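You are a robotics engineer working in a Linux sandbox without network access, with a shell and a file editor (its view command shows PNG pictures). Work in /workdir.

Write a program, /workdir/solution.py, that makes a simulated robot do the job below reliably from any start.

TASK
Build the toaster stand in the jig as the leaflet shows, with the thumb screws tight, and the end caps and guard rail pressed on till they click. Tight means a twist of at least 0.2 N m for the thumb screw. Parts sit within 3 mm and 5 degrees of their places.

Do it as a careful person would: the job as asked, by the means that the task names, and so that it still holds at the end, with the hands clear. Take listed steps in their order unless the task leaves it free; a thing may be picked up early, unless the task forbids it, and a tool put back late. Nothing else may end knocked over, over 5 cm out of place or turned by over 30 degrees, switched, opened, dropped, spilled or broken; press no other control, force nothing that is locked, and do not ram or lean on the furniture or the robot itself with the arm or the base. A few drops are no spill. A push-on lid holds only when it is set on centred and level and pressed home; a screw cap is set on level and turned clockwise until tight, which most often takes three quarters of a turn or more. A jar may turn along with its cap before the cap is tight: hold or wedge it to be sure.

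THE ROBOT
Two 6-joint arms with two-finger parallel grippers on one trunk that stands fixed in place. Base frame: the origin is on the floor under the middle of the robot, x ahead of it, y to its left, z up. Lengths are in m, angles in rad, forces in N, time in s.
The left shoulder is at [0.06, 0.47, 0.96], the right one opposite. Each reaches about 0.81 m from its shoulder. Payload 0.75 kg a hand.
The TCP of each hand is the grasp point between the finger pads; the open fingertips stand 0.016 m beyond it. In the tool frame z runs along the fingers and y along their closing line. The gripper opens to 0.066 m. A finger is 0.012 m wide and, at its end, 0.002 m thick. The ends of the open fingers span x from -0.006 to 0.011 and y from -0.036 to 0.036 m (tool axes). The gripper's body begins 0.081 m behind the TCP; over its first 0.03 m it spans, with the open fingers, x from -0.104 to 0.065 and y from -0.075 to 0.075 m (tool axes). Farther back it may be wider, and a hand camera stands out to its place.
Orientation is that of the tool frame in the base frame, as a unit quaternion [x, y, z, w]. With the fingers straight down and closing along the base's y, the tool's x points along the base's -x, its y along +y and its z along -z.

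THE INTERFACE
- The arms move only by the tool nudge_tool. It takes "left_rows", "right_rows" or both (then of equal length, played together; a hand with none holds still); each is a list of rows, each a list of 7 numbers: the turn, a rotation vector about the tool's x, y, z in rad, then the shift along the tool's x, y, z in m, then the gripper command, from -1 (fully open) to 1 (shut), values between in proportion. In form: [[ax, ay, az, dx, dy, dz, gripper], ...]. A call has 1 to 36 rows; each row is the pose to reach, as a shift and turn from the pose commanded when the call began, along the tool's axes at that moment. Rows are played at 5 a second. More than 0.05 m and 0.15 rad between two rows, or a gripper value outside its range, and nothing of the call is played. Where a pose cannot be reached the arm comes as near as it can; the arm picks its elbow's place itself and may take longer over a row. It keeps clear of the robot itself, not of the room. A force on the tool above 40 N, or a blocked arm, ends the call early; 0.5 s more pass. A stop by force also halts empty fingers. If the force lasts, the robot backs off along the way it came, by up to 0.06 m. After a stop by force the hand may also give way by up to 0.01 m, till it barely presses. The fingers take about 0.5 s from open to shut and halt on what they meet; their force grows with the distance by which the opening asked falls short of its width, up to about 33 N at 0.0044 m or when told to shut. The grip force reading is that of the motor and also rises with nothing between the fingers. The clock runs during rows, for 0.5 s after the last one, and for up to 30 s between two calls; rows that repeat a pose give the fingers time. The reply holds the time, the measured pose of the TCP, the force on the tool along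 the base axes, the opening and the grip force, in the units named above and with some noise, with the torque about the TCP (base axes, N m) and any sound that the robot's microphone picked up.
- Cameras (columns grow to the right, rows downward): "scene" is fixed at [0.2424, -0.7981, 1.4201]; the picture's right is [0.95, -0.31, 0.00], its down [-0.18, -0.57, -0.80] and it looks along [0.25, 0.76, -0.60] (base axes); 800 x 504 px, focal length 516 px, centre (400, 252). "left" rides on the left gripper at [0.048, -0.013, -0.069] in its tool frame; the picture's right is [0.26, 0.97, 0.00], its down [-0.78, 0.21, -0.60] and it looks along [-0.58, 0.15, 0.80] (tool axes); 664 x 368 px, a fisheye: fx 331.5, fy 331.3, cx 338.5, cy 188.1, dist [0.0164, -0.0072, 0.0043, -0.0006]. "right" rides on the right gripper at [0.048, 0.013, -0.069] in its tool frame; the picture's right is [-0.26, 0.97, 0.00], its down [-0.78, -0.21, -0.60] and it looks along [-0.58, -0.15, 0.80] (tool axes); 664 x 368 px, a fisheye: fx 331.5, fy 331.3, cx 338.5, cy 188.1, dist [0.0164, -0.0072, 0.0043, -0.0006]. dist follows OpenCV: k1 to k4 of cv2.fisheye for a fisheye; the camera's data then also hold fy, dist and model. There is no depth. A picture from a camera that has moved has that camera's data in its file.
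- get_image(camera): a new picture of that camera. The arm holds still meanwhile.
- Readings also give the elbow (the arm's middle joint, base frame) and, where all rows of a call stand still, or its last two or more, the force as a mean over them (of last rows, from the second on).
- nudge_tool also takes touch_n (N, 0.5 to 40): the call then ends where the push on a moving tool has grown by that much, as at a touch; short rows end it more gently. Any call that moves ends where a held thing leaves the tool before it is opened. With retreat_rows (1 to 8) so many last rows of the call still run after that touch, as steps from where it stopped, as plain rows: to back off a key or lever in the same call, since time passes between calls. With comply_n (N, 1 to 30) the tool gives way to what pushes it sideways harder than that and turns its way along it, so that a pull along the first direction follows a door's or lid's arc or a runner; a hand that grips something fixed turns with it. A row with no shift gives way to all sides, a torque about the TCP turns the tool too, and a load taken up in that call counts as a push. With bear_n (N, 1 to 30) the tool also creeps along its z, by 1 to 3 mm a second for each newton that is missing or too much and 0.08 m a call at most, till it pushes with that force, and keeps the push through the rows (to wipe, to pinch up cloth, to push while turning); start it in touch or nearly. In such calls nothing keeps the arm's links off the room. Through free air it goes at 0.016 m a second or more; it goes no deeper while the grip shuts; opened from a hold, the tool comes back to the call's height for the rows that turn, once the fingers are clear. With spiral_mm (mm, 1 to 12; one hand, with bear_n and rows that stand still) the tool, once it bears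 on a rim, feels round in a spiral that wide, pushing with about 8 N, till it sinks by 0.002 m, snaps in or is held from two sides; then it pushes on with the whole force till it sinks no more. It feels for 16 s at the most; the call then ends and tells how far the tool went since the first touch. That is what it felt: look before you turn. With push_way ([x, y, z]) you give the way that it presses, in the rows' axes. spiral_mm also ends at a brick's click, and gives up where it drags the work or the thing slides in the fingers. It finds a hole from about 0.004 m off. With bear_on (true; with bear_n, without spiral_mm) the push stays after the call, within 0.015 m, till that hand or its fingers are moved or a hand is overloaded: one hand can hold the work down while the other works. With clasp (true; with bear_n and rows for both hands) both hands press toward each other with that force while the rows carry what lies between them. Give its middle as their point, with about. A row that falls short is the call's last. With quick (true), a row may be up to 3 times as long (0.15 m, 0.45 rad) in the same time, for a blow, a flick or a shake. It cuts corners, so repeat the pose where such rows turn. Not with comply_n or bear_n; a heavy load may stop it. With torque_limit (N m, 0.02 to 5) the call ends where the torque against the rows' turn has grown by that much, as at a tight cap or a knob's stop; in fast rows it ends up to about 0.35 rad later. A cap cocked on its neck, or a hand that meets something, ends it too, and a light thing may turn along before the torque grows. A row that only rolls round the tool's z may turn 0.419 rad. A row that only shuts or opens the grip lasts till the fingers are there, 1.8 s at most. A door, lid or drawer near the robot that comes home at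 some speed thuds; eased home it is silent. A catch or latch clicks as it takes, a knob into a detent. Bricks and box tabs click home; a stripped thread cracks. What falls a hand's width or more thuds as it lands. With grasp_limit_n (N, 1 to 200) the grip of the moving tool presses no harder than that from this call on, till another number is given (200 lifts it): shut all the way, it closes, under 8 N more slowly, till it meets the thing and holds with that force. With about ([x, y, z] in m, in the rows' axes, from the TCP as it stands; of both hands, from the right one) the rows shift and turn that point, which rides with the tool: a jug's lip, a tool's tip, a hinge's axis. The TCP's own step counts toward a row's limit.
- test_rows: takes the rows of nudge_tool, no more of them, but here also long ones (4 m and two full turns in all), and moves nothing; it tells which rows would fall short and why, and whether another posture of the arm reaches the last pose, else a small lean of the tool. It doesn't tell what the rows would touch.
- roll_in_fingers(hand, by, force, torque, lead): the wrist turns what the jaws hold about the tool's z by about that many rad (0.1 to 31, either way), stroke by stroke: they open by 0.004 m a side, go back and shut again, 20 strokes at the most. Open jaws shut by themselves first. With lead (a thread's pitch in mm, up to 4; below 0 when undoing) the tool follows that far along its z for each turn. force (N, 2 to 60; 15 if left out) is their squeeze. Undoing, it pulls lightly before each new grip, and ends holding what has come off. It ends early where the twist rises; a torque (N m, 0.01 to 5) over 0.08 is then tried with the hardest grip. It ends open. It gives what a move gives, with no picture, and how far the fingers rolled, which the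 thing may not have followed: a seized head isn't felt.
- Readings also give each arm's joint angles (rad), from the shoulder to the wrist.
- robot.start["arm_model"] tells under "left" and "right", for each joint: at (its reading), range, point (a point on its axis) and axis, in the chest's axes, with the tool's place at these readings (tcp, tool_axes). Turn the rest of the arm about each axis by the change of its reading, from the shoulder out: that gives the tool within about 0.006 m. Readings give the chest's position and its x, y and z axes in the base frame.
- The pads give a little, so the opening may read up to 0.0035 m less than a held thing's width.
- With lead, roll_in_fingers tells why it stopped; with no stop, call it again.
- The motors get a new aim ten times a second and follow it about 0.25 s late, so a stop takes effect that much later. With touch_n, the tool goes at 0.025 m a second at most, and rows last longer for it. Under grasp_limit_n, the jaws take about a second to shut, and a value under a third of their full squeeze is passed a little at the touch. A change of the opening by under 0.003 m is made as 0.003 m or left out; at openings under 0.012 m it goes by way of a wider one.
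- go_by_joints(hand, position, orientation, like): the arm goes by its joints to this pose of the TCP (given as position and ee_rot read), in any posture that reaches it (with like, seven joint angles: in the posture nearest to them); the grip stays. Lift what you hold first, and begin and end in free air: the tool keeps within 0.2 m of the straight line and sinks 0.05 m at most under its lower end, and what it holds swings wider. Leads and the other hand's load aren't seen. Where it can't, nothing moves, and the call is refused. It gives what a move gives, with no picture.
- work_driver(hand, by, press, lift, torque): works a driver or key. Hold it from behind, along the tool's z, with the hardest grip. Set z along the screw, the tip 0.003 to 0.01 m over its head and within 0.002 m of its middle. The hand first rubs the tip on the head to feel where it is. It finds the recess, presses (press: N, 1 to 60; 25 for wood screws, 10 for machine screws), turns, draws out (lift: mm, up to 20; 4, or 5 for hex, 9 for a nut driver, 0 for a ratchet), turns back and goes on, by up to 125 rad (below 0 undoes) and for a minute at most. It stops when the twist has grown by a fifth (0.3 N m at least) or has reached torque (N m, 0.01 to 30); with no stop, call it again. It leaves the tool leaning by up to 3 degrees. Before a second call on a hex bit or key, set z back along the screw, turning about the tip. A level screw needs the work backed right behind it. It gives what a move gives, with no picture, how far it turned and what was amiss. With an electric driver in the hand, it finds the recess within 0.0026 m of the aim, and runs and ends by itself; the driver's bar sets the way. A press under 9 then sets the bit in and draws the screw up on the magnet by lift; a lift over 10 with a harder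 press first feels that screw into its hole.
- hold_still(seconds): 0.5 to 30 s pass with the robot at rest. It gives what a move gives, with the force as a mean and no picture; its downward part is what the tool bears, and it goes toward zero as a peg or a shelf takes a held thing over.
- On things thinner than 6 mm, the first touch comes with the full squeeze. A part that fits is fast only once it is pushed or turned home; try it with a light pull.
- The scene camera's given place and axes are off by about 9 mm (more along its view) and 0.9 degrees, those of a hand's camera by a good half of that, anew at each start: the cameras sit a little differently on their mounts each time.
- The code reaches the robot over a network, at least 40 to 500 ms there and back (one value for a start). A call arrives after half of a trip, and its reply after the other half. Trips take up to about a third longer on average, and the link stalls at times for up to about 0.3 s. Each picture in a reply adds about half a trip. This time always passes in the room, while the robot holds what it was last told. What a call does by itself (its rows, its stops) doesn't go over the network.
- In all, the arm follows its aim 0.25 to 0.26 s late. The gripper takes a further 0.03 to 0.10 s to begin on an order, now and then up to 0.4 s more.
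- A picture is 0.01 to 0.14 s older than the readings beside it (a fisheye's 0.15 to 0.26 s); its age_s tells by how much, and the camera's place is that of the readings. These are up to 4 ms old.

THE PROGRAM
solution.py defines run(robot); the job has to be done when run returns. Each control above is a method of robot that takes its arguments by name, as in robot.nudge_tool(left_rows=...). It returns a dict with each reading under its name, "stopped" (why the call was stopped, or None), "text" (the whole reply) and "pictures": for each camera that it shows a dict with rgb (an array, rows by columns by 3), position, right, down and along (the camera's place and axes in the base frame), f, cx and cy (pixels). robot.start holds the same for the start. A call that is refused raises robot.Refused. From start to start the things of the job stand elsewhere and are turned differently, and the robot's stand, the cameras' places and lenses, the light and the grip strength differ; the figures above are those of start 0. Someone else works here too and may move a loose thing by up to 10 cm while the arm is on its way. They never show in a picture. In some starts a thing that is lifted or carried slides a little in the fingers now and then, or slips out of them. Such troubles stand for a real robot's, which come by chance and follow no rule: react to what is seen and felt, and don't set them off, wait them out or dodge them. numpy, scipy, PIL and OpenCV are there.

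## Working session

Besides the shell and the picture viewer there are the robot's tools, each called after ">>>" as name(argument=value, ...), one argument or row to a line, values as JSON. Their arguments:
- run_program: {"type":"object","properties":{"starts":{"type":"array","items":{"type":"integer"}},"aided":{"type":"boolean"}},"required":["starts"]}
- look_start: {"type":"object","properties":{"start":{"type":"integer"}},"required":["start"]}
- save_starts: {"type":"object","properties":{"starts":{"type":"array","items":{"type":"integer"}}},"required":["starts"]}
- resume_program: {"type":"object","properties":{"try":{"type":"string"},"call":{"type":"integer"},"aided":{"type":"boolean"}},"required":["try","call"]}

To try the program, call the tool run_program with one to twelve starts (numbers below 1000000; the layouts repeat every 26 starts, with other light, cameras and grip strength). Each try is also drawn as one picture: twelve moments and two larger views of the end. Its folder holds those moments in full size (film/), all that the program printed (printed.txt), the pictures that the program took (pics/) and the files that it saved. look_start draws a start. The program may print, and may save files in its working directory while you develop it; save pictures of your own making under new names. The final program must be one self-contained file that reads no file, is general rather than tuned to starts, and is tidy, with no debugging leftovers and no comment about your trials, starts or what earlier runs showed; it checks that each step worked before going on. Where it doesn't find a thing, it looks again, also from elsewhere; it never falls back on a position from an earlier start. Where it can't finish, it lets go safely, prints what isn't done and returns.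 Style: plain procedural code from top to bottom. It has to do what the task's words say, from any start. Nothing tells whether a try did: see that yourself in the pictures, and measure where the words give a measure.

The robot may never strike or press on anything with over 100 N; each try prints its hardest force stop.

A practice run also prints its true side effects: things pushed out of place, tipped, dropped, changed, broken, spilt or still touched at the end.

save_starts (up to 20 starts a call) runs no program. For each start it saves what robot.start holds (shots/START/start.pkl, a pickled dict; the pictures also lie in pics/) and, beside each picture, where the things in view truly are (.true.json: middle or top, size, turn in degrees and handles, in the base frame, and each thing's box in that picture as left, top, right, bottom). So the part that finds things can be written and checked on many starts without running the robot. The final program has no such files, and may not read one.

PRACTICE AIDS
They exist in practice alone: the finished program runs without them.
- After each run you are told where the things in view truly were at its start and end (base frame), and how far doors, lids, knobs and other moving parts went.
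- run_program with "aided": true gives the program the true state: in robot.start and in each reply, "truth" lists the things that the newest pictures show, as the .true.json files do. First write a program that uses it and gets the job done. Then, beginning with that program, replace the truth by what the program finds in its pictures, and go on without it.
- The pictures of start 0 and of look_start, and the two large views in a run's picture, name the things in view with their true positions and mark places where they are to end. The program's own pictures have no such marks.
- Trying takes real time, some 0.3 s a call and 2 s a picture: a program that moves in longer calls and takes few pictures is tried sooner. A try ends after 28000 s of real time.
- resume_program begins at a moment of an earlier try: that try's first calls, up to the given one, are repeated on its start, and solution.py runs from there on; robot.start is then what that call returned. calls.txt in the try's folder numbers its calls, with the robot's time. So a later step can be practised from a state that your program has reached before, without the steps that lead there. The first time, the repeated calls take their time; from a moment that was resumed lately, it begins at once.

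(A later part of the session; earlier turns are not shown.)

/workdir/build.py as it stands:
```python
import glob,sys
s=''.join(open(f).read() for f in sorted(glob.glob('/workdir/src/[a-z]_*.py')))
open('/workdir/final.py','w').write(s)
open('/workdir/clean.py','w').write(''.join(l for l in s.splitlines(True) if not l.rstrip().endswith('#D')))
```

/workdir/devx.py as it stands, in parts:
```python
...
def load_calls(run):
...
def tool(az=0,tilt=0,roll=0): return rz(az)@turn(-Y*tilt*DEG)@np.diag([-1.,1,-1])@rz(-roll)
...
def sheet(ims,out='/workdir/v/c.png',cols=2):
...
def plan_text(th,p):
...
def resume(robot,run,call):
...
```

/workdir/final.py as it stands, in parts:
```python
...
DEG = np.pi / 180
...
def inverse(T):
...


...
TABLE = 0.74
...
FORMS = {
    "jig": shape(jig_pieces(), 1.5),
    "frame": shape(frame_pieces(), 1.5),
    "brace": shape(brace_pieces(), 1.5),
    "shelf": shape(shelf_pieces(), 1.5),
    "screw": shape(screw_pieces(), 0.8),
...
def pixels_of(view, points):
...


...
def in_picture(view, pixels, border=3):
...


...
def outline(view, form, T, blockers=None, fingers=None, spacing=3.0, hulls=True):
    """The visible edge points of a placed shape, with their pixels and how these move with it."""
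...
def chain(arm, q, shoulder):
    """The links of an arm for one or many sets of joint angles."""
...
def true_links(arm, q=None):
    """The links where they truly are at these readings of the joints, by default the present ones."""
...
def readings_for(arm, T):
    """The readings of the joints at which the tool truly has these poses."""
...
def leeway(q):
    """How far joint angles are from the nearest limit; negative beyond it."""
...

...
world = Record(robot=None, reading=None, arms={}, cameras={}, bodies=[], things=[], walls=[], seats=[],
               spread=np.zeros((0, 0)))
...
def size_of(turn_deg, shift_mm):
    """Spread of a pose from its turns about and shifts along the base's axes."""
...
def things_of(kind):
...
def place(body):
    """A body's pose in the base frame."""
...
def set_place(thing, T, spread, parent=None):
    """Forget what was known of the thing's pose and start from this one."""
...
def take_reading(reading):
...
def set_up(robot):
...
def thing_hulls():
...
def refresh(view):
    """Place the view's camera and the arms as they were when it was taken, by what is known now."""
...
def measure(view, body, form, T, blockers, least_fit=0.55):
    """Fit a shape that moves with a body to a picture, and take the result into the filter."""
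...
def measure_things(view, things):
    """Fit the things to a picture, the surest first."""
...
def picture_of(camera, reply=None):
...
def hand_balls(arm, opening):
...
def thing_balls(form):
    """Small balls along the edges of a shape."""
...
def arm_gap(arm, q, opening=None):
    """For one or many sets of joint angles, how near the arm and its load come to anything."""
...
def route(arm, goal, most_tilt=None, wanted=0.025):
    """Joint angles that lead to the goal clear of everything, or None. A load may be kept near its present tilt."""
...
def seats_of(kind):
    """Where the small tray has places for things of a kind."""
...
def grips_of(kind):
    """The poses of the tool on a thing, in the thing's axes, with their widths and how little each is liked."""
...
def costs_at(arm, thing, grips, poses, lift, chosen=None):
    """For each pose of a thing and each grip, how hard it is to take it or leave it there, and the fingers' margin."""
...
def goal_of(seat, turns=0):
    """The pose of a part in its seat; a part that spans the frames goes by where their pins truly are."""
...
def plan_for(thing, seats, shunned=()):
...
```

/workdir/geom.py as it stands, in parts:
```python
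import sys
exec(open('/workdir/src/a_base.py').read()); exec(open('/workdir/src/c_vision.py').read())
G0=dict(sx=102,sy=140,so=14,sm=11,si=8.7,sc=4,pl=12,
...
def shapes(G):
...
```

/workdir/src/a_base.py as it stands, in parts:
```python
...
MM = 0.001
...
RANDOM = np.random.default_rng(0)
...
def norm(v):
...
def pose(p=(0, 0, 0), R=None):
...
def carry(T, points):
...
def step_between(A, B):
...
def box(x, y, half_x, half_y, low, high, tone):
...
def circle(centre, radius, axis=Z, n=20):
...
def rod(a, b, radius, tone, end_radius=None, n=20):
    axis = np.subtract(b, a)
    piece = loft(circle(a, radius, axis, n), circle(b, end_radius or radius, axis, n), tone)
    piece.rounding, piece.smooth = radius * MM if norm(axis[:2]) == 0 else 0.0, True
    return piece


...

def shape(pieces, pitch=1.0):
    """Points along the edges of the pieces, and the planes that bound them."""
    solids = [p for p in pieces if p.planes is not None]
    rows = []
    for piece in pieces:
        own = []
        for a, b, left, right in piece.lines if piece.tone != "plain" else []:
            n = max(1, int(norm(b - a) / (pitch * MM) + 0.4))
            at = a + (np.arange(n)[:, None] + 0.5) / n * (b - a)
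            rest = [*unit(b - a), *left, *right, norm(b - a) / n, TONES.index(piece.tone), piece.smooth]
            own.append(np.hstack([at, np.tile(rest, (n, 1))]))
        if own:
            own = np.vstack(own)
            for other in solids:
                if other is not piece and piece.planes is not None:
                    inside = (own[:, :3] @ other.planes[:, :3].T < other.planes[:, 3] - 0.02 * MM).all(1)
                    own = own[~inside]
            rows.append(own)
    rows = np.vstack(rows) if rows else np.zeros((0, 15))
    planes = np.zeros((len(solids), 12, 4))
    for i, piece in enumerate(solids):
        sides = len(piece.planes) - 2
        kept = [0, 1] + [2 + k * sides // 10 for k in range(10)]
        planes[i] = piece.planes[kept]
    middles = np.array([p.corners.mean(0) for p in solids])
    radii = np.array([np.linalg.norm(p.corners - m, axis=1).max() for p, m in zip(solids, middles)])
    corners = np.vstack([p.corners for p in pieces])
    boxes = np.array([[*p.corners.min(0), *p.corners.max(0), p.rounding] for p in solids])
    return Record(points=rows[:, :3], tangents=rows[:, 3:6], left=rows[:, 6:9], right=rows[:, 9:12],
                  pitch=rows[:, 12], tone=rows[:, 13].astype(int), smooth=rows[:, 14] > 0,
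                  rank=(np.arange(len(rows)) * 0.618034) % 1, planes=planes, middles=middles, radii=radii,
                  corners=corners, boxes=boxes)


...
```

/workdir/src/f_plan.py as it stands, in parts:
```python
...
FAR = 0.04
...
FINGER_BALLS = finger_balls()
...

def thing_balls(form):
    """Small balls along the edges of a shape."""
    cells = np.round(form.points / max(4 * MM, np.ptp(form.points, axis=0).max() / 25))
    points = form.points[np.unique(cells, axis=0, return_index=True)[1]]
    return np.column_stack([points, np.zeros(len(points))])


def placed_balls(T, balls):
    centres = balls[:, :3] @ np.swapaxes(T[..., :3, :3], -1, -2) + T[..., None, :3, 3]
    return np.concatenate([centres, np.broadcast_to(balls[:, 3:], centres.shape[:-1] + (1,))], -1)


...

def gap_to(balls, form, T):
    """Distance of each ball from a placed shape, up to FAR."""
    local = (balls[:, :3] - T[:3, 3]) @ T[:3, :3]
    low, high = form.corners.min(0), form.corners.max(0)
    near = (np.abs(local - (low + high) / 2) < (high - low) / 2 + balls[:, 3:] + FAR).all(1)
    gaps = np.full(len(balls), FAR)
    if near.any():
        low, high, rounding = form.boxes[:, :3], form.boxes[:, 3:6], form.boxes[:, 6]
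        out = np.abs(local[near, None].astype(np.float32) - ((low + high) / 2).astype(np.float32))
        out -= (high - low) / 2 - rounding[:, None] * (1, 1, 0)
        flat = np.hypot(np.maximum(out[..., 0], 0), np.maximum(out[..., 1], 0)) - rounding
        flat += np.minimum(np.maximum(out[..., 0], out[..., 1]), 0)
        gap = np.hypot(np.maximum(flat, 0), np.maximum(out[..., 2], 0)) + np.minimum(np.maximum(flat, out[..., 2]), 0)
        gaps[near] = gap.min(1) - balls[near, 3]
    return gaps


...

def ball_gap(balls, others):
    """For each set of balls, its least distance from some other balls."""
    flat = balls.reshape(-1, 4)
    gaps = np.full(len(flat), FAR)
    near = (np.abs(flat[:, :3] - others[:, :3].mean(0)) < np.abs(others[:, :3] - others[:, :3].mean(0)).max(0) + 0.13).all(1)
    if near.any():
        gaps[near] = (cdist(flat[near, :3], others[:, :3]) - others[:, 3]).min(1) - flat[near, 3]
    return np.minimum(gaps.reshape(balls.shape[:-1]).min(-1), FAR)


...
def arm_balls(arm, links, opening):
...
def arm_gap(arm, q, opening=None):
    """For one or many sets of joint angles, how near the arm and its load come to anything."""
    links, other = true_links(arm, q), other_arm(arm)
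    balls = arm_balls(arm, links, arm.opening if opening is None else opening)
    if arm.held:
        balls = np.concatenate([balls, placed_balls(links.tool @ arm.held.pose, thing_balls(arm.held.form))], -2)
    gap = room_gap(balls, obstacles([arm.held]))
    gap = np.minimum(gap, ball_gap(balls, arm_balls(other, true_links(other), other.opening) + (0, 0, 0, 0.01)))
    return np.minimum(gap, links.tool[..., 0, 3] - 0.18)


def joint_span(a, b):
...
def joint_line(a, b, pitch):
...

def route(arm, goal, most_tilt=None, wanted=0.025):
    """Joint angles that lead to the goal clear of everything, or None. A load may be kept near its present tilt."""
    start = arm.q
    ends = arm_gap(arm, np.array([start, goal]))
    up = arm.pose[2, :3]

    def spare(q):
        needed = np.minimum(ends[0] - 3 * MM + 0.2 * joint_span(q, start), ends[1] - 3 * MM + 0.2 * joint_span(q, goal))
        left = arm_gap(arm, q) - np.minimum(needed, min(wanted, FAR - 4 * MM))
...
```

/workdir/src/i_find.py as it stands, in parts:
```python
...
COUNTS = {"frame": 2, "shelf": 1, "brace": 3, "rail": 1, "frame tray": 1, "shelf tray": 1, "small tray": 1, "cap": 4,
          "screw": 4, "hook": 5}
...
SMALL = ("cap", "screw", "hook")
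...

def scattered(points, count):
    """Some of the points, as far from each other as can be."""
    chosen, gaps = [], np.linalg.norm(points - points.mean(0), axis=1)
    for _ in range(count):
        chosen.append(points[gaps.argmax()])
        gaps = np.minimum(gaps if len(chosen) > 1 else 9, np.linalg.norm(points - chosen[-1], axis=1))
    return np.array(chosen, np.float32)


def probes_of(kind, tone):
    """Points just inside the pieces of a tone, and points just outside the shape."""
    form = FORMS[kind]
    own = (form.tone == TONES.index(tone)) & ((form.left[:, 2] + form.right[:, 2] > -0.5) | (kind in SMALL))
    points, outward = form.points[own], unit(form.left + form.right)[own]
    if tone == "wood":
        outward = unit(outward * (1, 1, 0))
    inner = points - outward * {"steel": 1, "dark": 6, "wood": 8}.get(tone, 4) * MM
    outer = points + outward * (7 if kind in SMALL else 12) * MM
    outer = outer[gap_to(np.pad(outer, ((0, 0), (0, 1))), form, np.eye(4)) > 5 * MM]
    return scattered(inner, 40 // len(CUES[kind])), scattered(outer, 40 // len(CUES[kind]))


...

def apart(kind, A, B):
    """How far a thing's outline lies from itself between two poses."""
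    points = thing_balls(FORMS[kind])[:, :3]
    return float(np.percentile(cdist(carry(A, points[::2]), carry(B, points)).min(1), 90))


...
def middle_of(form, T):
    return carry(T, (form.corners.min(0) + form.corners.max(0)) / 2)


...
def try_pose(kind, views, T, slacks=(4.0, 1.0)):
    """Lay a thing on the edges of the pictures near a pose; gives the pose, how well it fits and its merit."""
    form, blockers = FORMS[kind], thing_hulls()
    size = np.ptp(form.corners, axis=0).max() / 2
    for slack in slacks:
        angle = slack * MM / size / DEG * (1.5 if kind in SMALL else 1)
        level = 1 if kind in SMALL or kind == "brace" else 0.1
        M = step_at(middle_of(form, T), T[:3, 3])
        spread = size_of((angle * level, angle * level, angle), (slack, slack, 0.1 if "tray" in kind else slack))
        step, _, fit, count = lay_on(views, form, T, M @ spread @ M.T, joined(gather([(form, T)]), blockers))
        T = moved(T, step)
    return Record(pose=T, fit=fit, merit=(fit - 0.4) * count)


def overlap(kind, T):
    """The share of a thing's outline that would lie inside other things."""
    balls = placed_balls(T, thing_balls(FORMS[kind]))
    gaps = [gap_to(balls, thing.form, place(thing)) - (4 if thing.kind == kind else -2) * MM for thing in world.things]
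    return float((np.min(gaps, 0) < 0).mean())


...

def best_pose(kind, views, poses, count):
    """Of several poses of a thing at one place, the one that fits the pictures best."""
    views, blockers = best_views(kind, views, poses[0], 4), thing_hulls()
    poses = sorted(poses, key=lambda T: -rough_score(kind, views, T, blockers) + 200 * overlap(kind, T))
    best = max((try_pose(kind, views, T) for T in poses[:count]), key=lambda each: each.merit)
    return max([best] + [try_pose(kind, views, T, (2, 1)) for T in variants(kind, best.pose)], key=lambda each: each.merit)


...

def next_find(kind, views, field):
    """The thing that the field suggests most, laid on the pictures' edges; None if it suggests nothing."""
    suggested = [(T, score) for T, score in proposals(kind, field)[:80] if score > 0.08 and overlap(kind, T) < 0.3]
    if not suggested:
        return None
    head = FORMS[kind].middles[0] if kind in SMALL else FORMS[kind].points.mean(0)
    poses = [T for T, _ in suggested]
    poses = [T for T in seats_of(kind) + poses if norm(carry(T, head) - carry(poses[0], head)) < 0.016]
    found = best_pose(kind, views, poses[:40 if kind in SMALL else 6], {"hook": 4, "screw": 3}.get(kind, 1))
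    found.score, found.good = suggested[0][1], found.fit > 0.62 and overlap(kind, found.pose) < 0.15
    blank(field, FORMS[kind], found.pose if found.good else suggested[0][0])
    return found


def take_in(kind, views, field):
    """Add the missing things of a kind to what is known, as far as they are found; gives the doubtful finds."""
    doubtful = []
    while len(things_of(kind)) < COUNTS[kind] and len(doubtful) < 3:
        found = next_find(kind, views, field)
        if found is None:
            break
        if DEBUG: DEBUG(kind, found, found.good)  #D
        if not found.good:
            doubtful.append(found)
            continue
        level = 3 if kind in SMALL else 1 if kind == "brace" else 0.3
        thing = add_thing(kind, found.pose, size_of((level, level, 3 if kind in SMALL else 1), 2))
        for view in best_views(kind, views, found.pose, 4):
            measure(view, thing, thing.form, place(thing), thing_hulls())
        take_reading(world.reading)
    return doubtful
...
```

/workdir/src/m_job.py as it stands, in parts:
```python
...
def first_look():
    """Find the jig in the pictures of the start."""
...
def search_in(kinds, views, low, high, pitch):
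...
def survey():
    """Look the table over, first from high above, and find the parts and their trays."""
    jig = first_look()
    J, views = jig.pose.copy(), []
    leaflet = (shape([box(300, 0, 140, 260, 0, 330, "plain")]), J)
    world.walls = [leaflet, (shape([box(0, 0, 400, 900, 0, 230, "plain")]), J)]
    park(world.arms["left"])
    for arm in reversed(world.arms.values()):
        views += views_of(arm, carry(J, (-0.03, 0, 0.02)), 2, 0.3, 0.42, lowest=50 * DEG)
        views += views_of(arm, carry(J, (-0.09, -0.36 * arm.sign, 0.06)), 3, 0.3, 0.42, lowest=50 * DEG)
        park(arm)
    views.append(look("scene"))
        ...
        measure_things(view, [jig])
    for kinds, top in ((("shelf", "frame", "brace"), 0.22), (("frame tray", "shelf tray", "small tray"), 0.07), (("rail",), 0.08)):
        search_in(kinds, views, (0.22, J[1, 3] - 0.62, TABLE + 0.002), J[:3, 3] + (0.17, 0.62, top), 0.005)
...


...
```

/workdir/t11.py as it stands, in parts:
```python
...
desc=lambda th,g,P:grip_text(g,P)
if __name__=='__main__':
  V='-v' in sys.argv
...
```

```bash
cd /workdir && cat > t12.py <<'E'
exec(open('/workdir/final.py').read());exec(open('/workdir/devx.py').read())
def trace(*a): print(*map(_f,a))
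def snap(v): return ''
import cProfile,pstats
def prof(f,n=14):
    p=cProfile.Profile();r=p.runcall(f);pstats.Stats(p).sort_stats('tottime').print_stats(n);return r
E
cat > /tmp/a.py <<'E'
exec(open('/workdir/t12.py').read())
resume(None,'012_start9',49)
R=world.arms['right'];th=R.held;seats=[s for s in world.seats if not s.thing][:1]
p=plan_for(th,seats);print(plan_text(th,p),p.between)
q=readings_for(R,p.between@inverse(th.pose));print(R.q,q,arm_gap(R,np.array([R.q,q])),len(hand_balls(R,0)),len(thing_balls(th.form)))
print(prof(lambda:route(R,q,most_tilt=25*DEG),8))
resume(None,'012_start10',96)
th=things_of('brace')[0];seats=[s for s in world.seats if not s.thing][:1];g=grips_of('brace')
for th in things_of('brace'):
  for a in world.arms.values():
    c,m=costs_at(a,th,g,[place(th)],.035);e,m=costs_at(a,th,g,[goal_of(seats[0],k) for k in (0,1)],.03)
    print(a.name,np.isfinite(c).sum(),np.isfinite(e).sum(1),c.min(),e.min(),place(th)[:3,:3].ravel())
print(goal_of(seats[0]))
E
python /tmp/a.py | grep -v '^$'
```

```text
hand over 2.08 r t91 az58 m5 [-20  -4 163] -> l t40 az-0 m9 [ 19   0 163] left side frame [[ 0.265 -0.964  0.004  0.386]
 [ 0.962  0.265  0.072 -0.044]
 [-0.071 -0.015  0.997  0.84 ]
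 [ 0.     0.     0.     1.   ]]
[-0.586  0.461  2.097  1.628  1.564 -0.955] [ 0.518  0.813  1.133  1.502  1.76  -0.306] [0.022 0.033] 114 423
         1048403 function calls (1047940 primitive calls) in 13.889 seconds
   Ordered by: internal time
   List reduced from 230 to 8 due to restriction <8>
   ncalls  tottime  percall  cumtime  percall filename:lineno(function)
     8536    7.622    0.001   11.116    0.001 <string>:1049(gap_to)
    48751    3.658    0.000    3.658    0.000 {method 'reduce' of 'numpy.ufunc' objects}
      388    0.513    0.001    0.513    0.001 {method 'argsort' of 'numpy.ndarray' objects}
      388    0.180    0.000    0.350    0.001 <string>:1075(ball_gap)
     1164    0.177    0.000    0.213    0.000 <string>:1038(placed_balls)
     2335    0.124    0.000    0.290    0.000 <string>:639(chain)
      388    0.121    0.000   11.244    0.029 <string>:1066(room_gap)
    14016    0.095    0.000    0.107    0.000 <string>:628(spin)
[array([-0.413,  0.201,  1.727,  1.807,  1.338, -0.589]), array([-0.055,  0.38 ,  1.647,  1.56 ,  1.74 , -0.316]), array([ 0.518,  0.813,  1.133,  1.502,  1.76 , -0.306])]
left 0 [0 0] inf inf [ 0.854 -0.52   0.017  0.52   0.854  0.002 -0.015  0.007  1.   ]
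right 0 [166 166] inf 0.016768967923354607 [ 0.854 -0.52   0.017  0.52   0.854  0.002 -0.015  0.007  1.   ]
left 0 [0 0] inf inf [-0.819  0.573 -0.006 -0.573 -0.819 -0.011 -0.011 -0.005  1.   ]
right 0 [166 166] inf 0.016768967923354607 [-0.819  0.573 -0.006 -0.573 -0.819 -0.011 -0.011 -0.005  1.   ]
[[-0.005 -1.     0.     0.613]
 [ 1.    -0.005 -0.002 -0.236]
 [ 0.002  0.     1.     0.809]
 [ 0.     0.     0.     1.   ]]
```

```bash
cd /workdir && grep find runs/012_start10/log.txt | cut -d' ' -f2-; grep find runs/012_start9/log.txt | cut -d' ' -f2-
```

```text
44/5 find shelf * [470.1 75.6 772.0] tilt 0.20 fit 0.78 score 0.37
45/6 find frame * [469.6 -674.4 852.4] tilt 0.02 fit 0.77 score 0.44
46/7 find frame * [469.4 -608.9 852.6] tilt 0.28 fit 0.80 score 0.38
46/8 find brace - [531.6 88.2 749.1] tilt 1.79 fit 0.00 score 0.72
47/8 find brace * [534.3 58.2 749.5] tilt 1.01 fit 0.70 score 0.71
48/9 find brace - [498.3 102.8 750.4] tilt 0.27 fit 0.61 score 0.68
48/9 find brace * [454.9 93.1 749.6] tilt 0.71 fit 0.68 score 0.62
49/10 find brace - [535.2 44.6 752.5] tilt 1.52 fit 0.66 score 0.60
50/12 find frame tray * [469.3 -578.2 754.1] tilt 0.02 fit 0.82 score 0.36
51/13 find shelf tray * [470.1 103.7 754.9] tilt 0.17 fit 0.85 score 0.44
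52/14 find small tray * [342.2 -238.0 769.7] tilt 0.05 fit 0.79 score 0.37
55/16 find rail * [470.2 219.2 781.3] tilt 0.09 fit 0.80 score 0.20
85/21 find cap * [311.0 -311.5 759.5] tilt 1.28 fit 0.80 score 0.72
86/22 find cap * [311.2 -353.5 759.2] tilt 178.7 fit 0.64 score 0.71
88/23 find cap * [311.2 -269.4 760.7] tilt 2.27 fit 0.83 score 0.72
88/24 find cap * [323.8 -428.2 752.3] tilt 90.5 fit 0.80 score 0.62
90/26 find screw * [309.6 -176.8 772.2] tilt 1.25 fit 0.81 score 0.36
91/27 find screw * [359.6 -63.3 758.0] tilt 97.7 fit 0.70 score 0.32
92/28 find screw * [283.3 -127.8 760.5] tilt 105.7 fit 0.77 score 0.28
93/29 find screw * [304.8 -50.9 751.1] tilt 65.4 fit 0.79 score 0.28
98/34 find hook * [357.7 -224.1 755.7] tilt 84.2 fit 0.84 score 0.47
99/35 find hook * [371.0 -99.3 756.6] tilt 83.9 fit 0.76 score 0.43
101/36 find hook * [372.5 -399.9 755.0] tilt 81.4 fit 0.84 score 0.40
102/38 find hook * [368.0 -287.1 785.9] tilt 1.86 fit 0.85 score 0.36
104/40 find hook * [366.9 -187.4 785.8] tilt 1.68 fit 0.80 score 0.31
43/5 find shelf * [502.4 267.8 770.2] tilt 0.17 fit 0.82 score 0.42
44/6 find frame * [483.9 -476.8 851.4] tilt 0.15 fit 0.77 score 0.45
45/7 find frame * [486.2 -411.0 851.2] tilt 0.23 fit 0.83 score 0.45
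46/8 find brace * [487.6 -356.1 763.7] tilt 0.09 fit 0.85 score 0.49
46/8 find brace - [500.4 -467.8 781.4] tilt 1.72 fit 0.56 score 0.49
47/9 find brace * [488.9 -311.7 763.7] tilt 1.10 fit 0.90 score 0.47
47/10 find brace - [674.4 312.5 747.1] tilt 0.66 fit 0.47 score 0.46
48/10 find brace - [497.4 -341.7 746.1] tilt 2.06 fit 0.40 score 0.39
50/12 find frame tray * [487.0 -380.4 753.9] tilt 0.25 fit 0.87 score 0.36
50/13 find shelf tray * [501.7 296.2 754.8] tilt 0.19 fit 0.89 score 0.46
51/14 find small tray * [332.9 -39.5 769.7] tilt 0.18 fit 0.80 score 0.38
54/16 find rail * [500.3 411.0 779.8] tilt 0.07 fit 0.88 score 0.29
84/21 find cap * [302.8 -114.3 759.2] tilt 1.99 fit 0.86 score 0.69
85/23 find cap * [301.4 -72.8 758.9] tilt 0.87 fit 0.87 score 0.69
86/24 find cap * [304.4 -198.3 759.0] tilt 1.54 fit 0.84 score 0.69
87/24 find cap * [303.5 -156.5 759.5] tilt 2.82 fit 0.85 score 0.62
88/26 find screw * [290.1 -28.8 777.1] tilt 51.9 fit 0.78 score 0.39
89/27 find screw * [290.7 28.2 778.6] tilt 58.1 fit 0.72 score 0.37
90/28 find screw * [289.5 108.9 774.8] tilt 38.5 fit 0.78 score 0.36
91/29 find screw * [294.7 59.5 776.7] tilt 40.4 fit 0.75 score 0.34
96/34 find hook * [350.3 -170.9 755.3] tilt 82.8 fit 0.86 score 0.49
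98/35 find hook * [336.6 -19.6 756.6] tilt 89.5 fit 0.84 score 0.46
99/37 find hook * [360.0 -139.6 785.3] tilt 1.36 fit 0.87 score 0.34
100/38 find hook * [377.5 117.9 755.5] tilt 104.8 fit 0.81 score 0.33
101/39 find hook - [470.6 137.5 778.0] tilt 169.0 fit 0.41 score 0.27
103/40 find hook - [248.8 -275.3 779.3] tilt 158.1 fit 0.32 score 0.26
104/42 find hook - [481.1 -192.7 761.0] tilt 51.9 fit 0.33 score 0.27
```

```bash
cd /workdir && cat > /tmp/a.py <<'E'
exec(open('/workdir/t12.py').read())
resume(None,'012_start9',41)
calls=load_calls('012_start9')[:42];views=[]
for k,kw,r in calls[1:]:
    if k!='get_image': take_reading(r)
    else: views.append(picture_of(kw['camera'],r))
for t,T in zip(things_of('screw'),seats_of('screw')): set_place(t,T,size_of(.1,1))
for t in things_of('screw'):
    for v in views[-3:]: print(measure(v,t,t.form,place(t),thing_hulls()),end=' ')
    print((inverse(things_of('small tray')[0].pose)@t.pose)[:3,3]*1000)
ims=[]
for v in views[-6:]:
    refresh(v)
    for t in things_of('screw'):
        u=pixels_of(v,carry(place(t),(0,0,.012)))
        l=outline(v,t.form,place(t),thing_hulls(),v.hulls,5)
        if len(l.index)<22 or not in_picture(v,u,30): continue
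        c=cv2.resize(cv2.getRectSubPix(np.ascontiguousarray(v.rgb[:,:,::-1]),(90,90),tuple(u)),None,fx=4,fy=4,interpolation=cv2.INTER_CUBIC)
        for p in l.pixels: cv2.circle(c,tuple(((p-u+45)*4).astype(int)),1,(0,0,255),-1)
        ims.append(c)
sheet(ims[:10],cols=5)
E
python /tmp/a.py | grep -v '^$'
```

```text
(0.8771972900513284, 15) (0.0, 0) (0.8545243365777917, 25) [ -0.125 153.486  22.541]
(0.9404447122557738, 17) (0.0, 0) (0.0, 0) [  0.029 107.135  22.673]
(0.90858403275904, 25) (0.8361402444755968, 32) (0.9161462020480434, 40) [-0.073 61.037 22.826]
(0.0, 0) (0.9297481984989184, 23) (0.9024693294625722, 33) [ 0.027 14.857 22.91 ]
```

View /workdir/v/c.png

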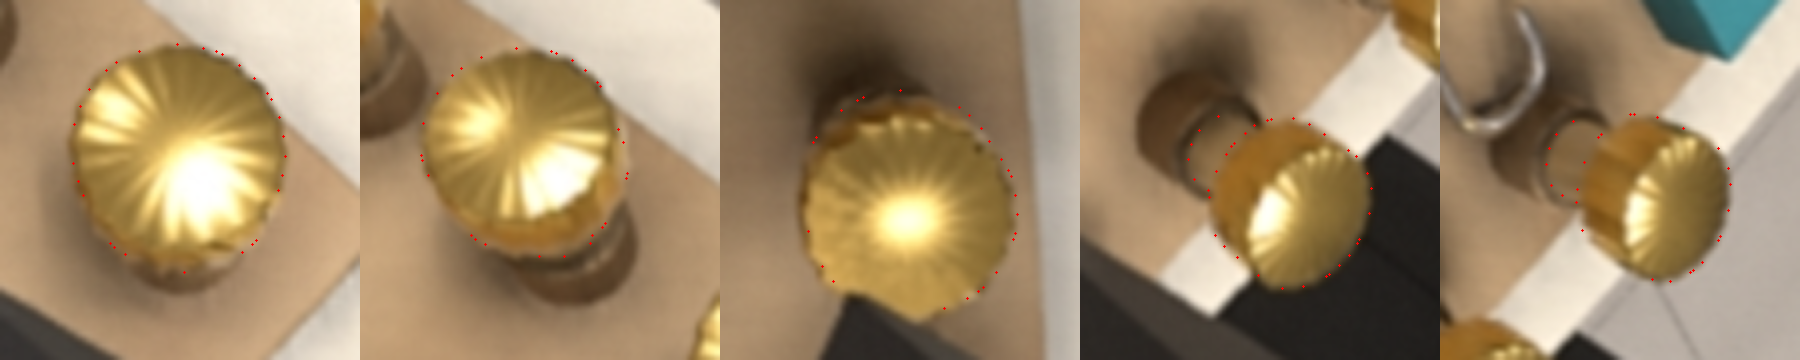

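```bash
cd /workdir && python - <<'E'
p='src/a_base.py';s=open(p).read()
s=s.replace('''norm(axis[:2]) == 0 else 0.0, True''','''norm(axis[:2]) == 0 else 0.0, tone != "brass"''')
s=s.replace('''        own = []
        for a, b, left, right in piece.lines if piece.tone != "plain" else []:''','''        own = []
        for a, b, left, right in piece.lines if piece.tone != "plain" else []:''')
s=s.replace('''TONES.index(piece.tone), piece.smooth]''','''TONES.index(piece.tone),
                    piece.smooth or 0.8 < left @ right < 0.999]''')
s=s.replace('''def shape(pieces, pitch=1.0):''','''def scattered(points, count):
    """Some of the points, as far from each other as can be."""
    chosen, gaps = [], np.linalg.norm(points - points.mean(0), axis=1)
    for _ in range(count):
        chosen.append(points[gaps.argmax()])
        gaps = np.minimum(gaps if len(chosen) > 1 else 9, np.linalg.norm(points - chosen[-1], axis=1))
    return np.array(chosen, np.float32)


def shape(pieces, pitch=1.0):''')
s=s.replace('''                  corners=corners, boxes=boxes)''','''                  corners=corners, boxes=boxes.astype(np.float32), low=corners.min(0), high=corners.max(0),
                  balls=np.pad(scattered(rows[:, :3], 100), ((0, 0), (0, 1))) if len(rows) else None)''')
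s=s.replace('''    boxes = np.array([[*p.corners.min(0), *p.corners.max(0), p.rounding] for p in solids])''','''    boxes = np.array([[*(p.corners.min(0) + p.corners.max(0)) / 2, *np.ptp(p.corners, axis=0) / 2, p.rounding] for p in solids])''')
open(p,'w').write(s)

p='src/f_plan.py';s=open(p).read()
s=s[:s.index('def thing_balls')]+s[s.index('def placed_balls'):]
old=s[s.index('def gap_to'):s.index('def ball_gap')]
new='''def gaps_to(balls, placed):
    """Distance of each ball from the nearest of some placed shapes, up to FAR."""
    centres, radii = np.ascontiguousarray(balls[:, :3].T, np.float32), balls[:, 3].astype(np.float32)
    gaps = np.full(len(balls), FAR, np.float32)
    low, high = centres.min(1) - radii.max() - FAR, centres.max(1) + radii.max() + FAR
    for form, T in placed:
        middle, half = carry(T, (form.low + form.high) / 2), (form.high - form.low) / 2
        if (np.abs(middle - (low + high) / 2) > (high - low) / 2 + np.abs(T[:3, :3]) @ half).any():
            continue
        local = T[:3, :3].T.astype(np.float32) @ (centres - T[:3, 3:].astype(np.float32))
        x, y, z = (np.abs(local[k] - float(form.low[k] + half[k])) - float(half[k]) for k in range(3))
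        near = np.nonzero(np.maximum(np.maximum(x, y), z) < radii + gaps)[0]
        if len(near):
            rounding = form.boxes[:, 6:]
            x, y, z = (np.abs(local[k, near] - form.boxes[:, k, None]) - form.boxes[:, 3 + k, None] for k in range(3))
            flat = box_gap(x + rounding, y + rounding) - rounding
            gaps[near] = np.minimum(gaps[near], box_gap(flat, z).min(0) - radii[near])
    return gaps


def box_gap(a, b):
    """Distance from a corner, given the distances beyond its two sides."""
    return np.sqrt(np.maximum(a, 0) ** 2 + np.maximum(b, 0) ** 2) + np.minimum(np.maximum(a, b), 0)


def gap_to(balls, form, T):
    return gaps_to(balls, [(form, T)])


def room_gap(balls, placed):
    """For each set of balls, its least distance from the table and some placed shapes."""
    flat = balls.reshape(-1, 4)
    return np.minimum(flat[:, 2] - flat[:, 3] - TABLE, gaps_to(flat, placed)).reshape(balls.shape[:-1]).min(-1)


'''
s=s.replace(old,new)
s=s.replace('thing_balls(arm.held.form)','arm.held.form.balls')
s=s.replace('''    near = (np.abs(flat[:, :3] - others[:, :3].mean(0)) < np.abs(others[:, :3] - others[:, :3].mean(0)).max(0) + 0.13).all(1)
''','''    low, high = (others[:, :3] - others[:, 3:]).min(0) - FAR, (others[:, :3] + others[:, 3:]).max(0) + FAR
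    near = ((flat[:, :3] + flat[:, 3:] > low) & (flat[:, :3] - flat[:, 3:] < high)).all(1)
''')
s=s.replace('''    gap = np.minimum(gap, ball_gap(balls, arm_balls(other, true_links(other), other.opening) + (0, 0, 0, 0.01)))''','''    others = arm_balls(other, true_links(other), other.opening) + (0, 0, 0, 0.008)
    gap = np.minimum(gap, ball_gap(balls, np.vstack([others[:2 * len(FINGER_BALLS):5], others[2 * len(FINGER_BALLS):]])))''')
s=s[:s.index('def route(')]+'''def waypoints(arm, goal, scatter, level, count=240):
    """Joint angles strewn round the way to a goal, mostly higher up; a load may be kept level."""
    share = np.clip(RANDOM.uniform(-0.35, 1.35, (count, 1)), 0, 1)
    tools = true_links(arm, arm.q + share * (goal - arm.q)).tool
    step = share[::2] * step_between(arm.pose, true_links(arm, goal).tool)
    tools[::2, :3, :3] = Rotation.from_rotvec(step[:, :3]).as_matrix() @ arm.pose[:3, :3]
    tools[::2, :3, 3] = arm.pose[:3, 3] + step[:, 3:]
    size = scatter * RANDOM.uniform(0.15, 1, (count, 1))
    tools[:, :3, 3] += size * (RANDOM.normal(size=(count, 3)) * (0.6, 0.6, 0.5) + (-0.3, 0, 0.9))
    turns = RANDOM.normal(size=(count, 3)) * (size * (1.5, 1.5, 2.5) + (0, 0, 0.15))
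    if level:
        turns[:, :2] = 0.3 * turns[:, :2] + np.cross(tools[:, :3, :3] @ arm.pose[2, :3], Z)[:, :2]
    tools[:, :3, :3] = Rotation.from_rotvec(turns).as_matrix() @ tools[:, :3, :3]
    nodes = readings_for(arm, tools)
    return nodes[leeway(nodes) > 0.05]


def route(arm, goal, most_tilt=None, wanted=0.025):
    """Joint angles that lead to the goal clear of everything, or None. A load may be kept near its present tilt."""
    start = arm.q
    ends = arm_gap(arm, np.array([start, goal]))

    def spare(q):
        needed = np.minimum(ends[0] - 3 * MM + 0.15 * joint_span(q, start), ends[1] - 3 * MM + 0.15 * joint_span(q, goal))
        left = arm_gap(arm, q) - np.minimum(needed, wanted)
        if most_tilt:
            left = np.where(chain(arm, q, arm.shoulder).tool[:, 2, :3] @ arm.pose[2, :3] < np.cos(most_tilt), -1, left)
        return left

    def is_clear(a, b):
        line = joint_line(a, b, 0.012)
        return (len(line) < 8 or spare(line[2::5]).min() >= 0) and spare(line).min() >= 0

    if is_clear(start, goal):
        return [goal]
    nodes, lengths, checked = np.array([start, goal]), np.full((2, 2), np.inf), set()
    for scatter in (0.08, 0.15, 0.25):
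        more, known = np.vstack([start, waypoints(arm, goal, scatter, bool(most_tilt))]), lengths
        nodes = np.vstack([nodes, more[1:][spare(more)[1:] > 2 * MM]])
        spans = joint_span(nodes[:, None], nodes[None])
        lengths = 0.02 + spans + 2 * scatter * spans ** 2 / 0.1
        lengths[:len(known), :len(known)][np.isinf(known)] = np.inf
        for _ in range(120):
            before = dijkstra(lengths, indices=0, return_predecessors=True)[1]
            if before[1] < 0:
                break
            path = [1]
            while path[0] != 0:
                path.insert(0, before[path[0]])
            for a, b in sorted(set(zip(path, path[1:])) - checked, key=lambda pair: min(pair)):
                checked.add((a, b))
                if not is_clear(nodes[a], nodes[b]):
                    lengths[a, b] = lengths[b, a] = np.inf
                    break
            else:
                corners = list(nodes[path])
                for k in reversed(range(1, len(corners) - 1)):
                    if is_clear(corners[k - 1], corners[k + 1]):
                        del corners[k]
                return corners[1:]
    return None
'''
open(p,'w').write(s)
import re,glob
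for p in glob.glob('src/*.py'):
    s=open(p).read()
    s=re.sub(r'thing_balls\(([\w\.\[\]]+)\)',r'\1.balls',s)
    s=s.replace('(form.corners.min(0) + form.corners.max(0)) / 2','(form.low + form.high) / 2')
    open(p,'w').write(s)

p='src/i_find.py';s=open(p).read()
s=s[:s.index('def scattered')]+s[s.index('def probes_of'):]
s=s.replace('''    return Record(pose=T, fit=fit, merit=(fit - 0.4) * count)''','''    usual = kind == "cap" and T[2, 2] > 0.95 or any(apart_from(T, seat) < 3 * MM for seat in seats_of(kind))
    return Record(pose=T, fit=fit, count=count, merit=(fit - 0.5 + 0.12 * usual) * count)''')
s=s.replace('''def apart(kind, A, B):
    """How far a thing's outline lies from itself between two poses."""
    points = FORMS[kind].balls[:, :3]
    return float(np.percentile(cdist(carry(A, points[::2]), carry(B, points)).min(1), 90))
''','''def apart_from(A, B):
    """How far two poses of a small thing are apart, whatever its turn about its own axis."""
    return norm(A[:3, 3] - B[:3, 3]) + 0.015 * norm(A[:3, 2] - B[:3, 2])
''')
s=s.replace('''def best_pose(kind, views, poses, count):
    """Of several poses of a thing at one place, the one that fits the pictures best."""''','''def best_pose(kind, views, poses, count, likely=()):
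    """Of several poses of a thing at one place, the one that fits the pictures best; the likely ones are all tried."""''')
s=s.replace('''    best = max((try_pose(kind, views, T) for T in poses[:count]), key=lambda each: each.merit)
''','''    tried = [try_pose(kind, views, T) for T in poses[:count]] + [try_pose(kind, views, T, (1.2,)) for T in likely]
    best = max(tried, key=lambda each: each.merit * (overlap(kind, each.pose) < 0.15))
''')
s=s.replace('''    poses = [T for T, _ in suggested]
    poses = [T for T in seats_of(kind) + poses if norm(carry(T, head) - carry(poses[0], head)) < 0.016]
    found = best_pose(kind, views, poses[:40 if kind in SMALL else 6], {"hook": 4, "screw": 3}.get(kind, 1))
    found.score, found.good = suggested[0][1], found.fit > 0.62 and overlap(kind, found.pose) < 0.15
''','''    poses, likely = ([T for T in some if norm(carry(T, head) - carry(suggested[0][0], head)) < 0.016]
                     for some in ([T for T, _ in suggested], [*seats_of(kind), *likely]))
    found = best_pose(kind, views, poses[:40 if kind in SMALL else 6], {"hook": 4, "screw": 3}.get(kind, 1), likely)
    found.score = suggested[0][1]  #D
    found.good = found.fit > 0.62 and found.count > (40 if kind in SMALL else 200) and overlap(kind, found.pose) < 0.15
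''').replace('def next_find(kind, views, field):','def next_find(kind, views, field, likely=()):')
s=s.replace('''    return float((np.min(gaps, 0) < 0).mean())''','''    return float((np.min([*gaps, balls[:, 2] - TABLE + 3 * MM], 0) < 0).mean())''')
s=s.replace('len(doubtful) < 3','len(doubtful) < 4')
open(p,'w').write(s)
p='src/m_job.py';s=open(p).read()
s=s.replace('''((("shelf", "frame", "brace"), 0.22), (("frame tray", "shelf tray", "small tray"), 0.07), (("rail",), 0.08)):''','''((("shelf", "frame"), 0.22), (("brace",), 0.06), (("frame tray", "shelf tray", "small tray"), 0.07),
                       (("rail",), 0.08)):''')
open(p,'w').write(s)
E
python build.py; cat > /tmp/a.py <<'E'
exec(open('/workdir/t12.py').read())
resume(None,'012_start9',49)
world.walls=[(shape([box(300,0,140,260,0,330,'plain')]),world.walls[0][1])]
R=world.arms['right'];th=R.held;seats=[s for s in world.seats if not s.thing][:1]
for i in range(5):
  t=time.time();p=plan_for(th,seats);t1=time.time()-t
  q=readings_for(R,p.between@inverse(th.pose));t=time.time();r=route(R,q,most_tilt=25*DEG);print(r and len(r),time.time()-t,t1)
E
python /tmp/a.py
cat > t13.py <<'E'
# replay the survey of a run offline with the present finder
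exec(open('/workdir/t12.py').read())
def replay_survey(run):
    calls=load_calls(run)
    class F: start=calls[0][2]
    set_up(F);jig=first_look();J=jig.pose.copy();views=[]
    it=iter(calls[1:])
    def until(f):
        out=[]
        for k,kw,r in it:
            if k!='get_image': take_reading(r);continue
            out.append(picture_of(kw['camera'],r));measure_things(out[-1],world.things)
            if f(out): break
        return out
    views=until(lambda o:o[-1].camera=='scene')
    for v in views: measure_things(v,[jig])
    for kinds, top in ((("shelf", "frame"), 0.22), (("brace",), 0.06), (("frame tray", "shelf tray", "small tray"), 0.07),(("rail",), 0.08)):
        search_in(kinds, views, (0.22, J[1, 3] - 0.62, TABLE + 0.002), J[:3, 3] + (0.17, 0.62, top), 0.005)
    close=until(lambda o:len(o)==6)
    for kinds in (("cap", "screw"), ("hook",)):
        search_in(kinds, close + views[:-1], J[:3, 3] + (-0.31, -0.25, 0.002), J[:3, 3] + (-0.06, 0.25, 0.09), 0.0025)
    return views,close
if __name__=='__main__':
  def DEBUG(kind,e,good): print(kind[:2]+('*' if good else '-')+'%.2f/%d'%(e.fit,e.count)+('t%.0f'%(np.arccos(e.pose[2,2])/DEG) if kind in SMALL else ''),end=' ')
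  for run in sys.argv[1:]:
    t=time.time();print(run,end=' ');replay_survey(run);print([(k,len(things_of(k))) for k in COUNTS if len(things_of(k))!=COUNTS[k]],'%.0fs'%(time.time()-t))
E
(python t13.py 012_start9 011_start3 011_start6 >/tmp/a.txt & python t13.py 012_start10 011_start8 011_start10 > /tmp/b.txt; wait); cat /tmp/a.txt /tmp/b.txt
```

```text
None 1.961252212524414 0.22406792640686035
None 1.984534740447998 0.06087231636047363
3 1.3964049816131592 0.06113696098327637
3 0.8491690158843994 0.053470611572265625
4 0.8730440139770508 0.049368858337402344
012_start9 sh*0.82/1629 fr*0.76/1939 fr*0.82/1877 br-0.53/453 br-0.18/544 br-0.11/627 br-0.12/585 fr*0.82/1105 sh*0.89/505 sm*0.80/1437 ra*0.82/306 ca*0.89/166t1 ca*0.85/152t0 ca*0.83/160t1 ca*0.82/133t2 sc*0.89/118t1 sc*0.87/129t2 sc*0.83/126t1 sc*0.90/104t3 ho*0.85/363t83 ho*0.85/420t89 ho*0.87/227t2 ho*0.76/410t111 ho-0.39/263t93 ho-0.46/194t160 ho-0.41/289t163 ho-0.35/142t62 [('brace', 0), ('hook', 4)] 37s
011_start3 sh*0.77/1895 fr*0.62/2048 fr*0.69/1633 br-0.21/618 br-0.22/535 br-0.21/561 br-0.20/511 fr*0.73/1057 sh*0.91/622 sm*0.81/1419 ra*0.84/409 ca*0.77/147t5 ca*0.73/159t1 ca*0.78/122t16 ca*0.80/156t1 sc*0.83/171t69 sc*0.85/158t2 sc*0.82/150t1 sc*0.85/103t1 ho*0.84/341t83 ho*0.78/398t88 ho*0.79/406t80 ho-0.37/180t77 ho*0.82/278t3 ho-0.44/237t90 ho-0.47/166t168 ho-0.30/277t89 [('brace', 0), ('hook', 4)] 35s
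011_start6 sh*0.85/1679 fr*0.74/2037 fr*0.81/1611 br-0.57/380 br-0.27/552 br-0.19/549 br-0.25/565 fr*0.79/1058 sh*0.92/660 sm*0.83/1476 ra*0.76/386 ca*0.86/168t1 ca*0.88/181t2 ca*0.86/138t4 ca*0.93/138t2 sc*0.80/163t72 sc*0.82/145t3 sc*0.75/142t68 sc*0.83/173t105 ho*0.82/423t84 ho*0.80/358t81 ho*0.88/304t81 ho*0.88/264t2 ho*0.86/274t2 [('brace', 0)] 35s
012_start10 sh*0.78/1837 fr*0.77/1635 fr*0.80/1862 br-0.31/540 br-0.20/550 br-0.21/575 br-0.19/506 fr*0.81/1267 sh*0.86/519 sm*0.79/1477 ra*0.79/357 ca*0.80/147t1 ca*0.79/194t1 ca*0.88/161t1 ca*0.80/191t90 sc*0.82/145t0 sc*0.76/210t102 sc*0.74/211t113 sc*0.78/129t73 ho*0.86/307t82 ho*0.78/417t85 ho*0.84/386t82 ho*0.84/208t3 ho*0.80/272t1 [('brace', 0)] 33s
011_start8 sh*0.82/1654 fr*0.72/1853 fr*0.73/1619 br-0.44/452 br-0.51/521 br-0.23/622 br-0.29/559 fr*0.82/1162 sh*0.90/611 sm*0.83/1439 ra*0.85/392 ca*0.89/169t1 ca*0.89/162t1 ca*0.88/137t0 ca*0.90/136t92 sc*0.81/195t71 sc*0.80/167t0 sc*0.79/111t4 sc*0.84/117t1 ho*0.83/382t84 ho*0.83/390t84 ho*0.85/256t82 ho*0.85/178t2 ho*0.84/228t2 [('brace', 0)] 32s
011_start10 sh*0.78/1819 fr*0.75/1637 fr*0.80/1906 br-0.54/557 br-0.54/303 br-0.19/542 br*0.93/495 br-0.19/529 fr*0.83/1170 sh*0.90/519 sm*0.80/1290 ra*0.83/287 ca*0.85/145t3 ca*0.84/164t2 ca*0.81/159t0 ca*0.74/132t6 sc*0.80/153t2 sc*0.78/211t109 sc*0.78/154t70 sc*0.79/226t102 ho*0.80/291t83 ho*0.78/386t84 ho*0.83/338t82 ho*0.79/199t2 ho*0.84/155t1 [('brace', 1)] 37s
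```

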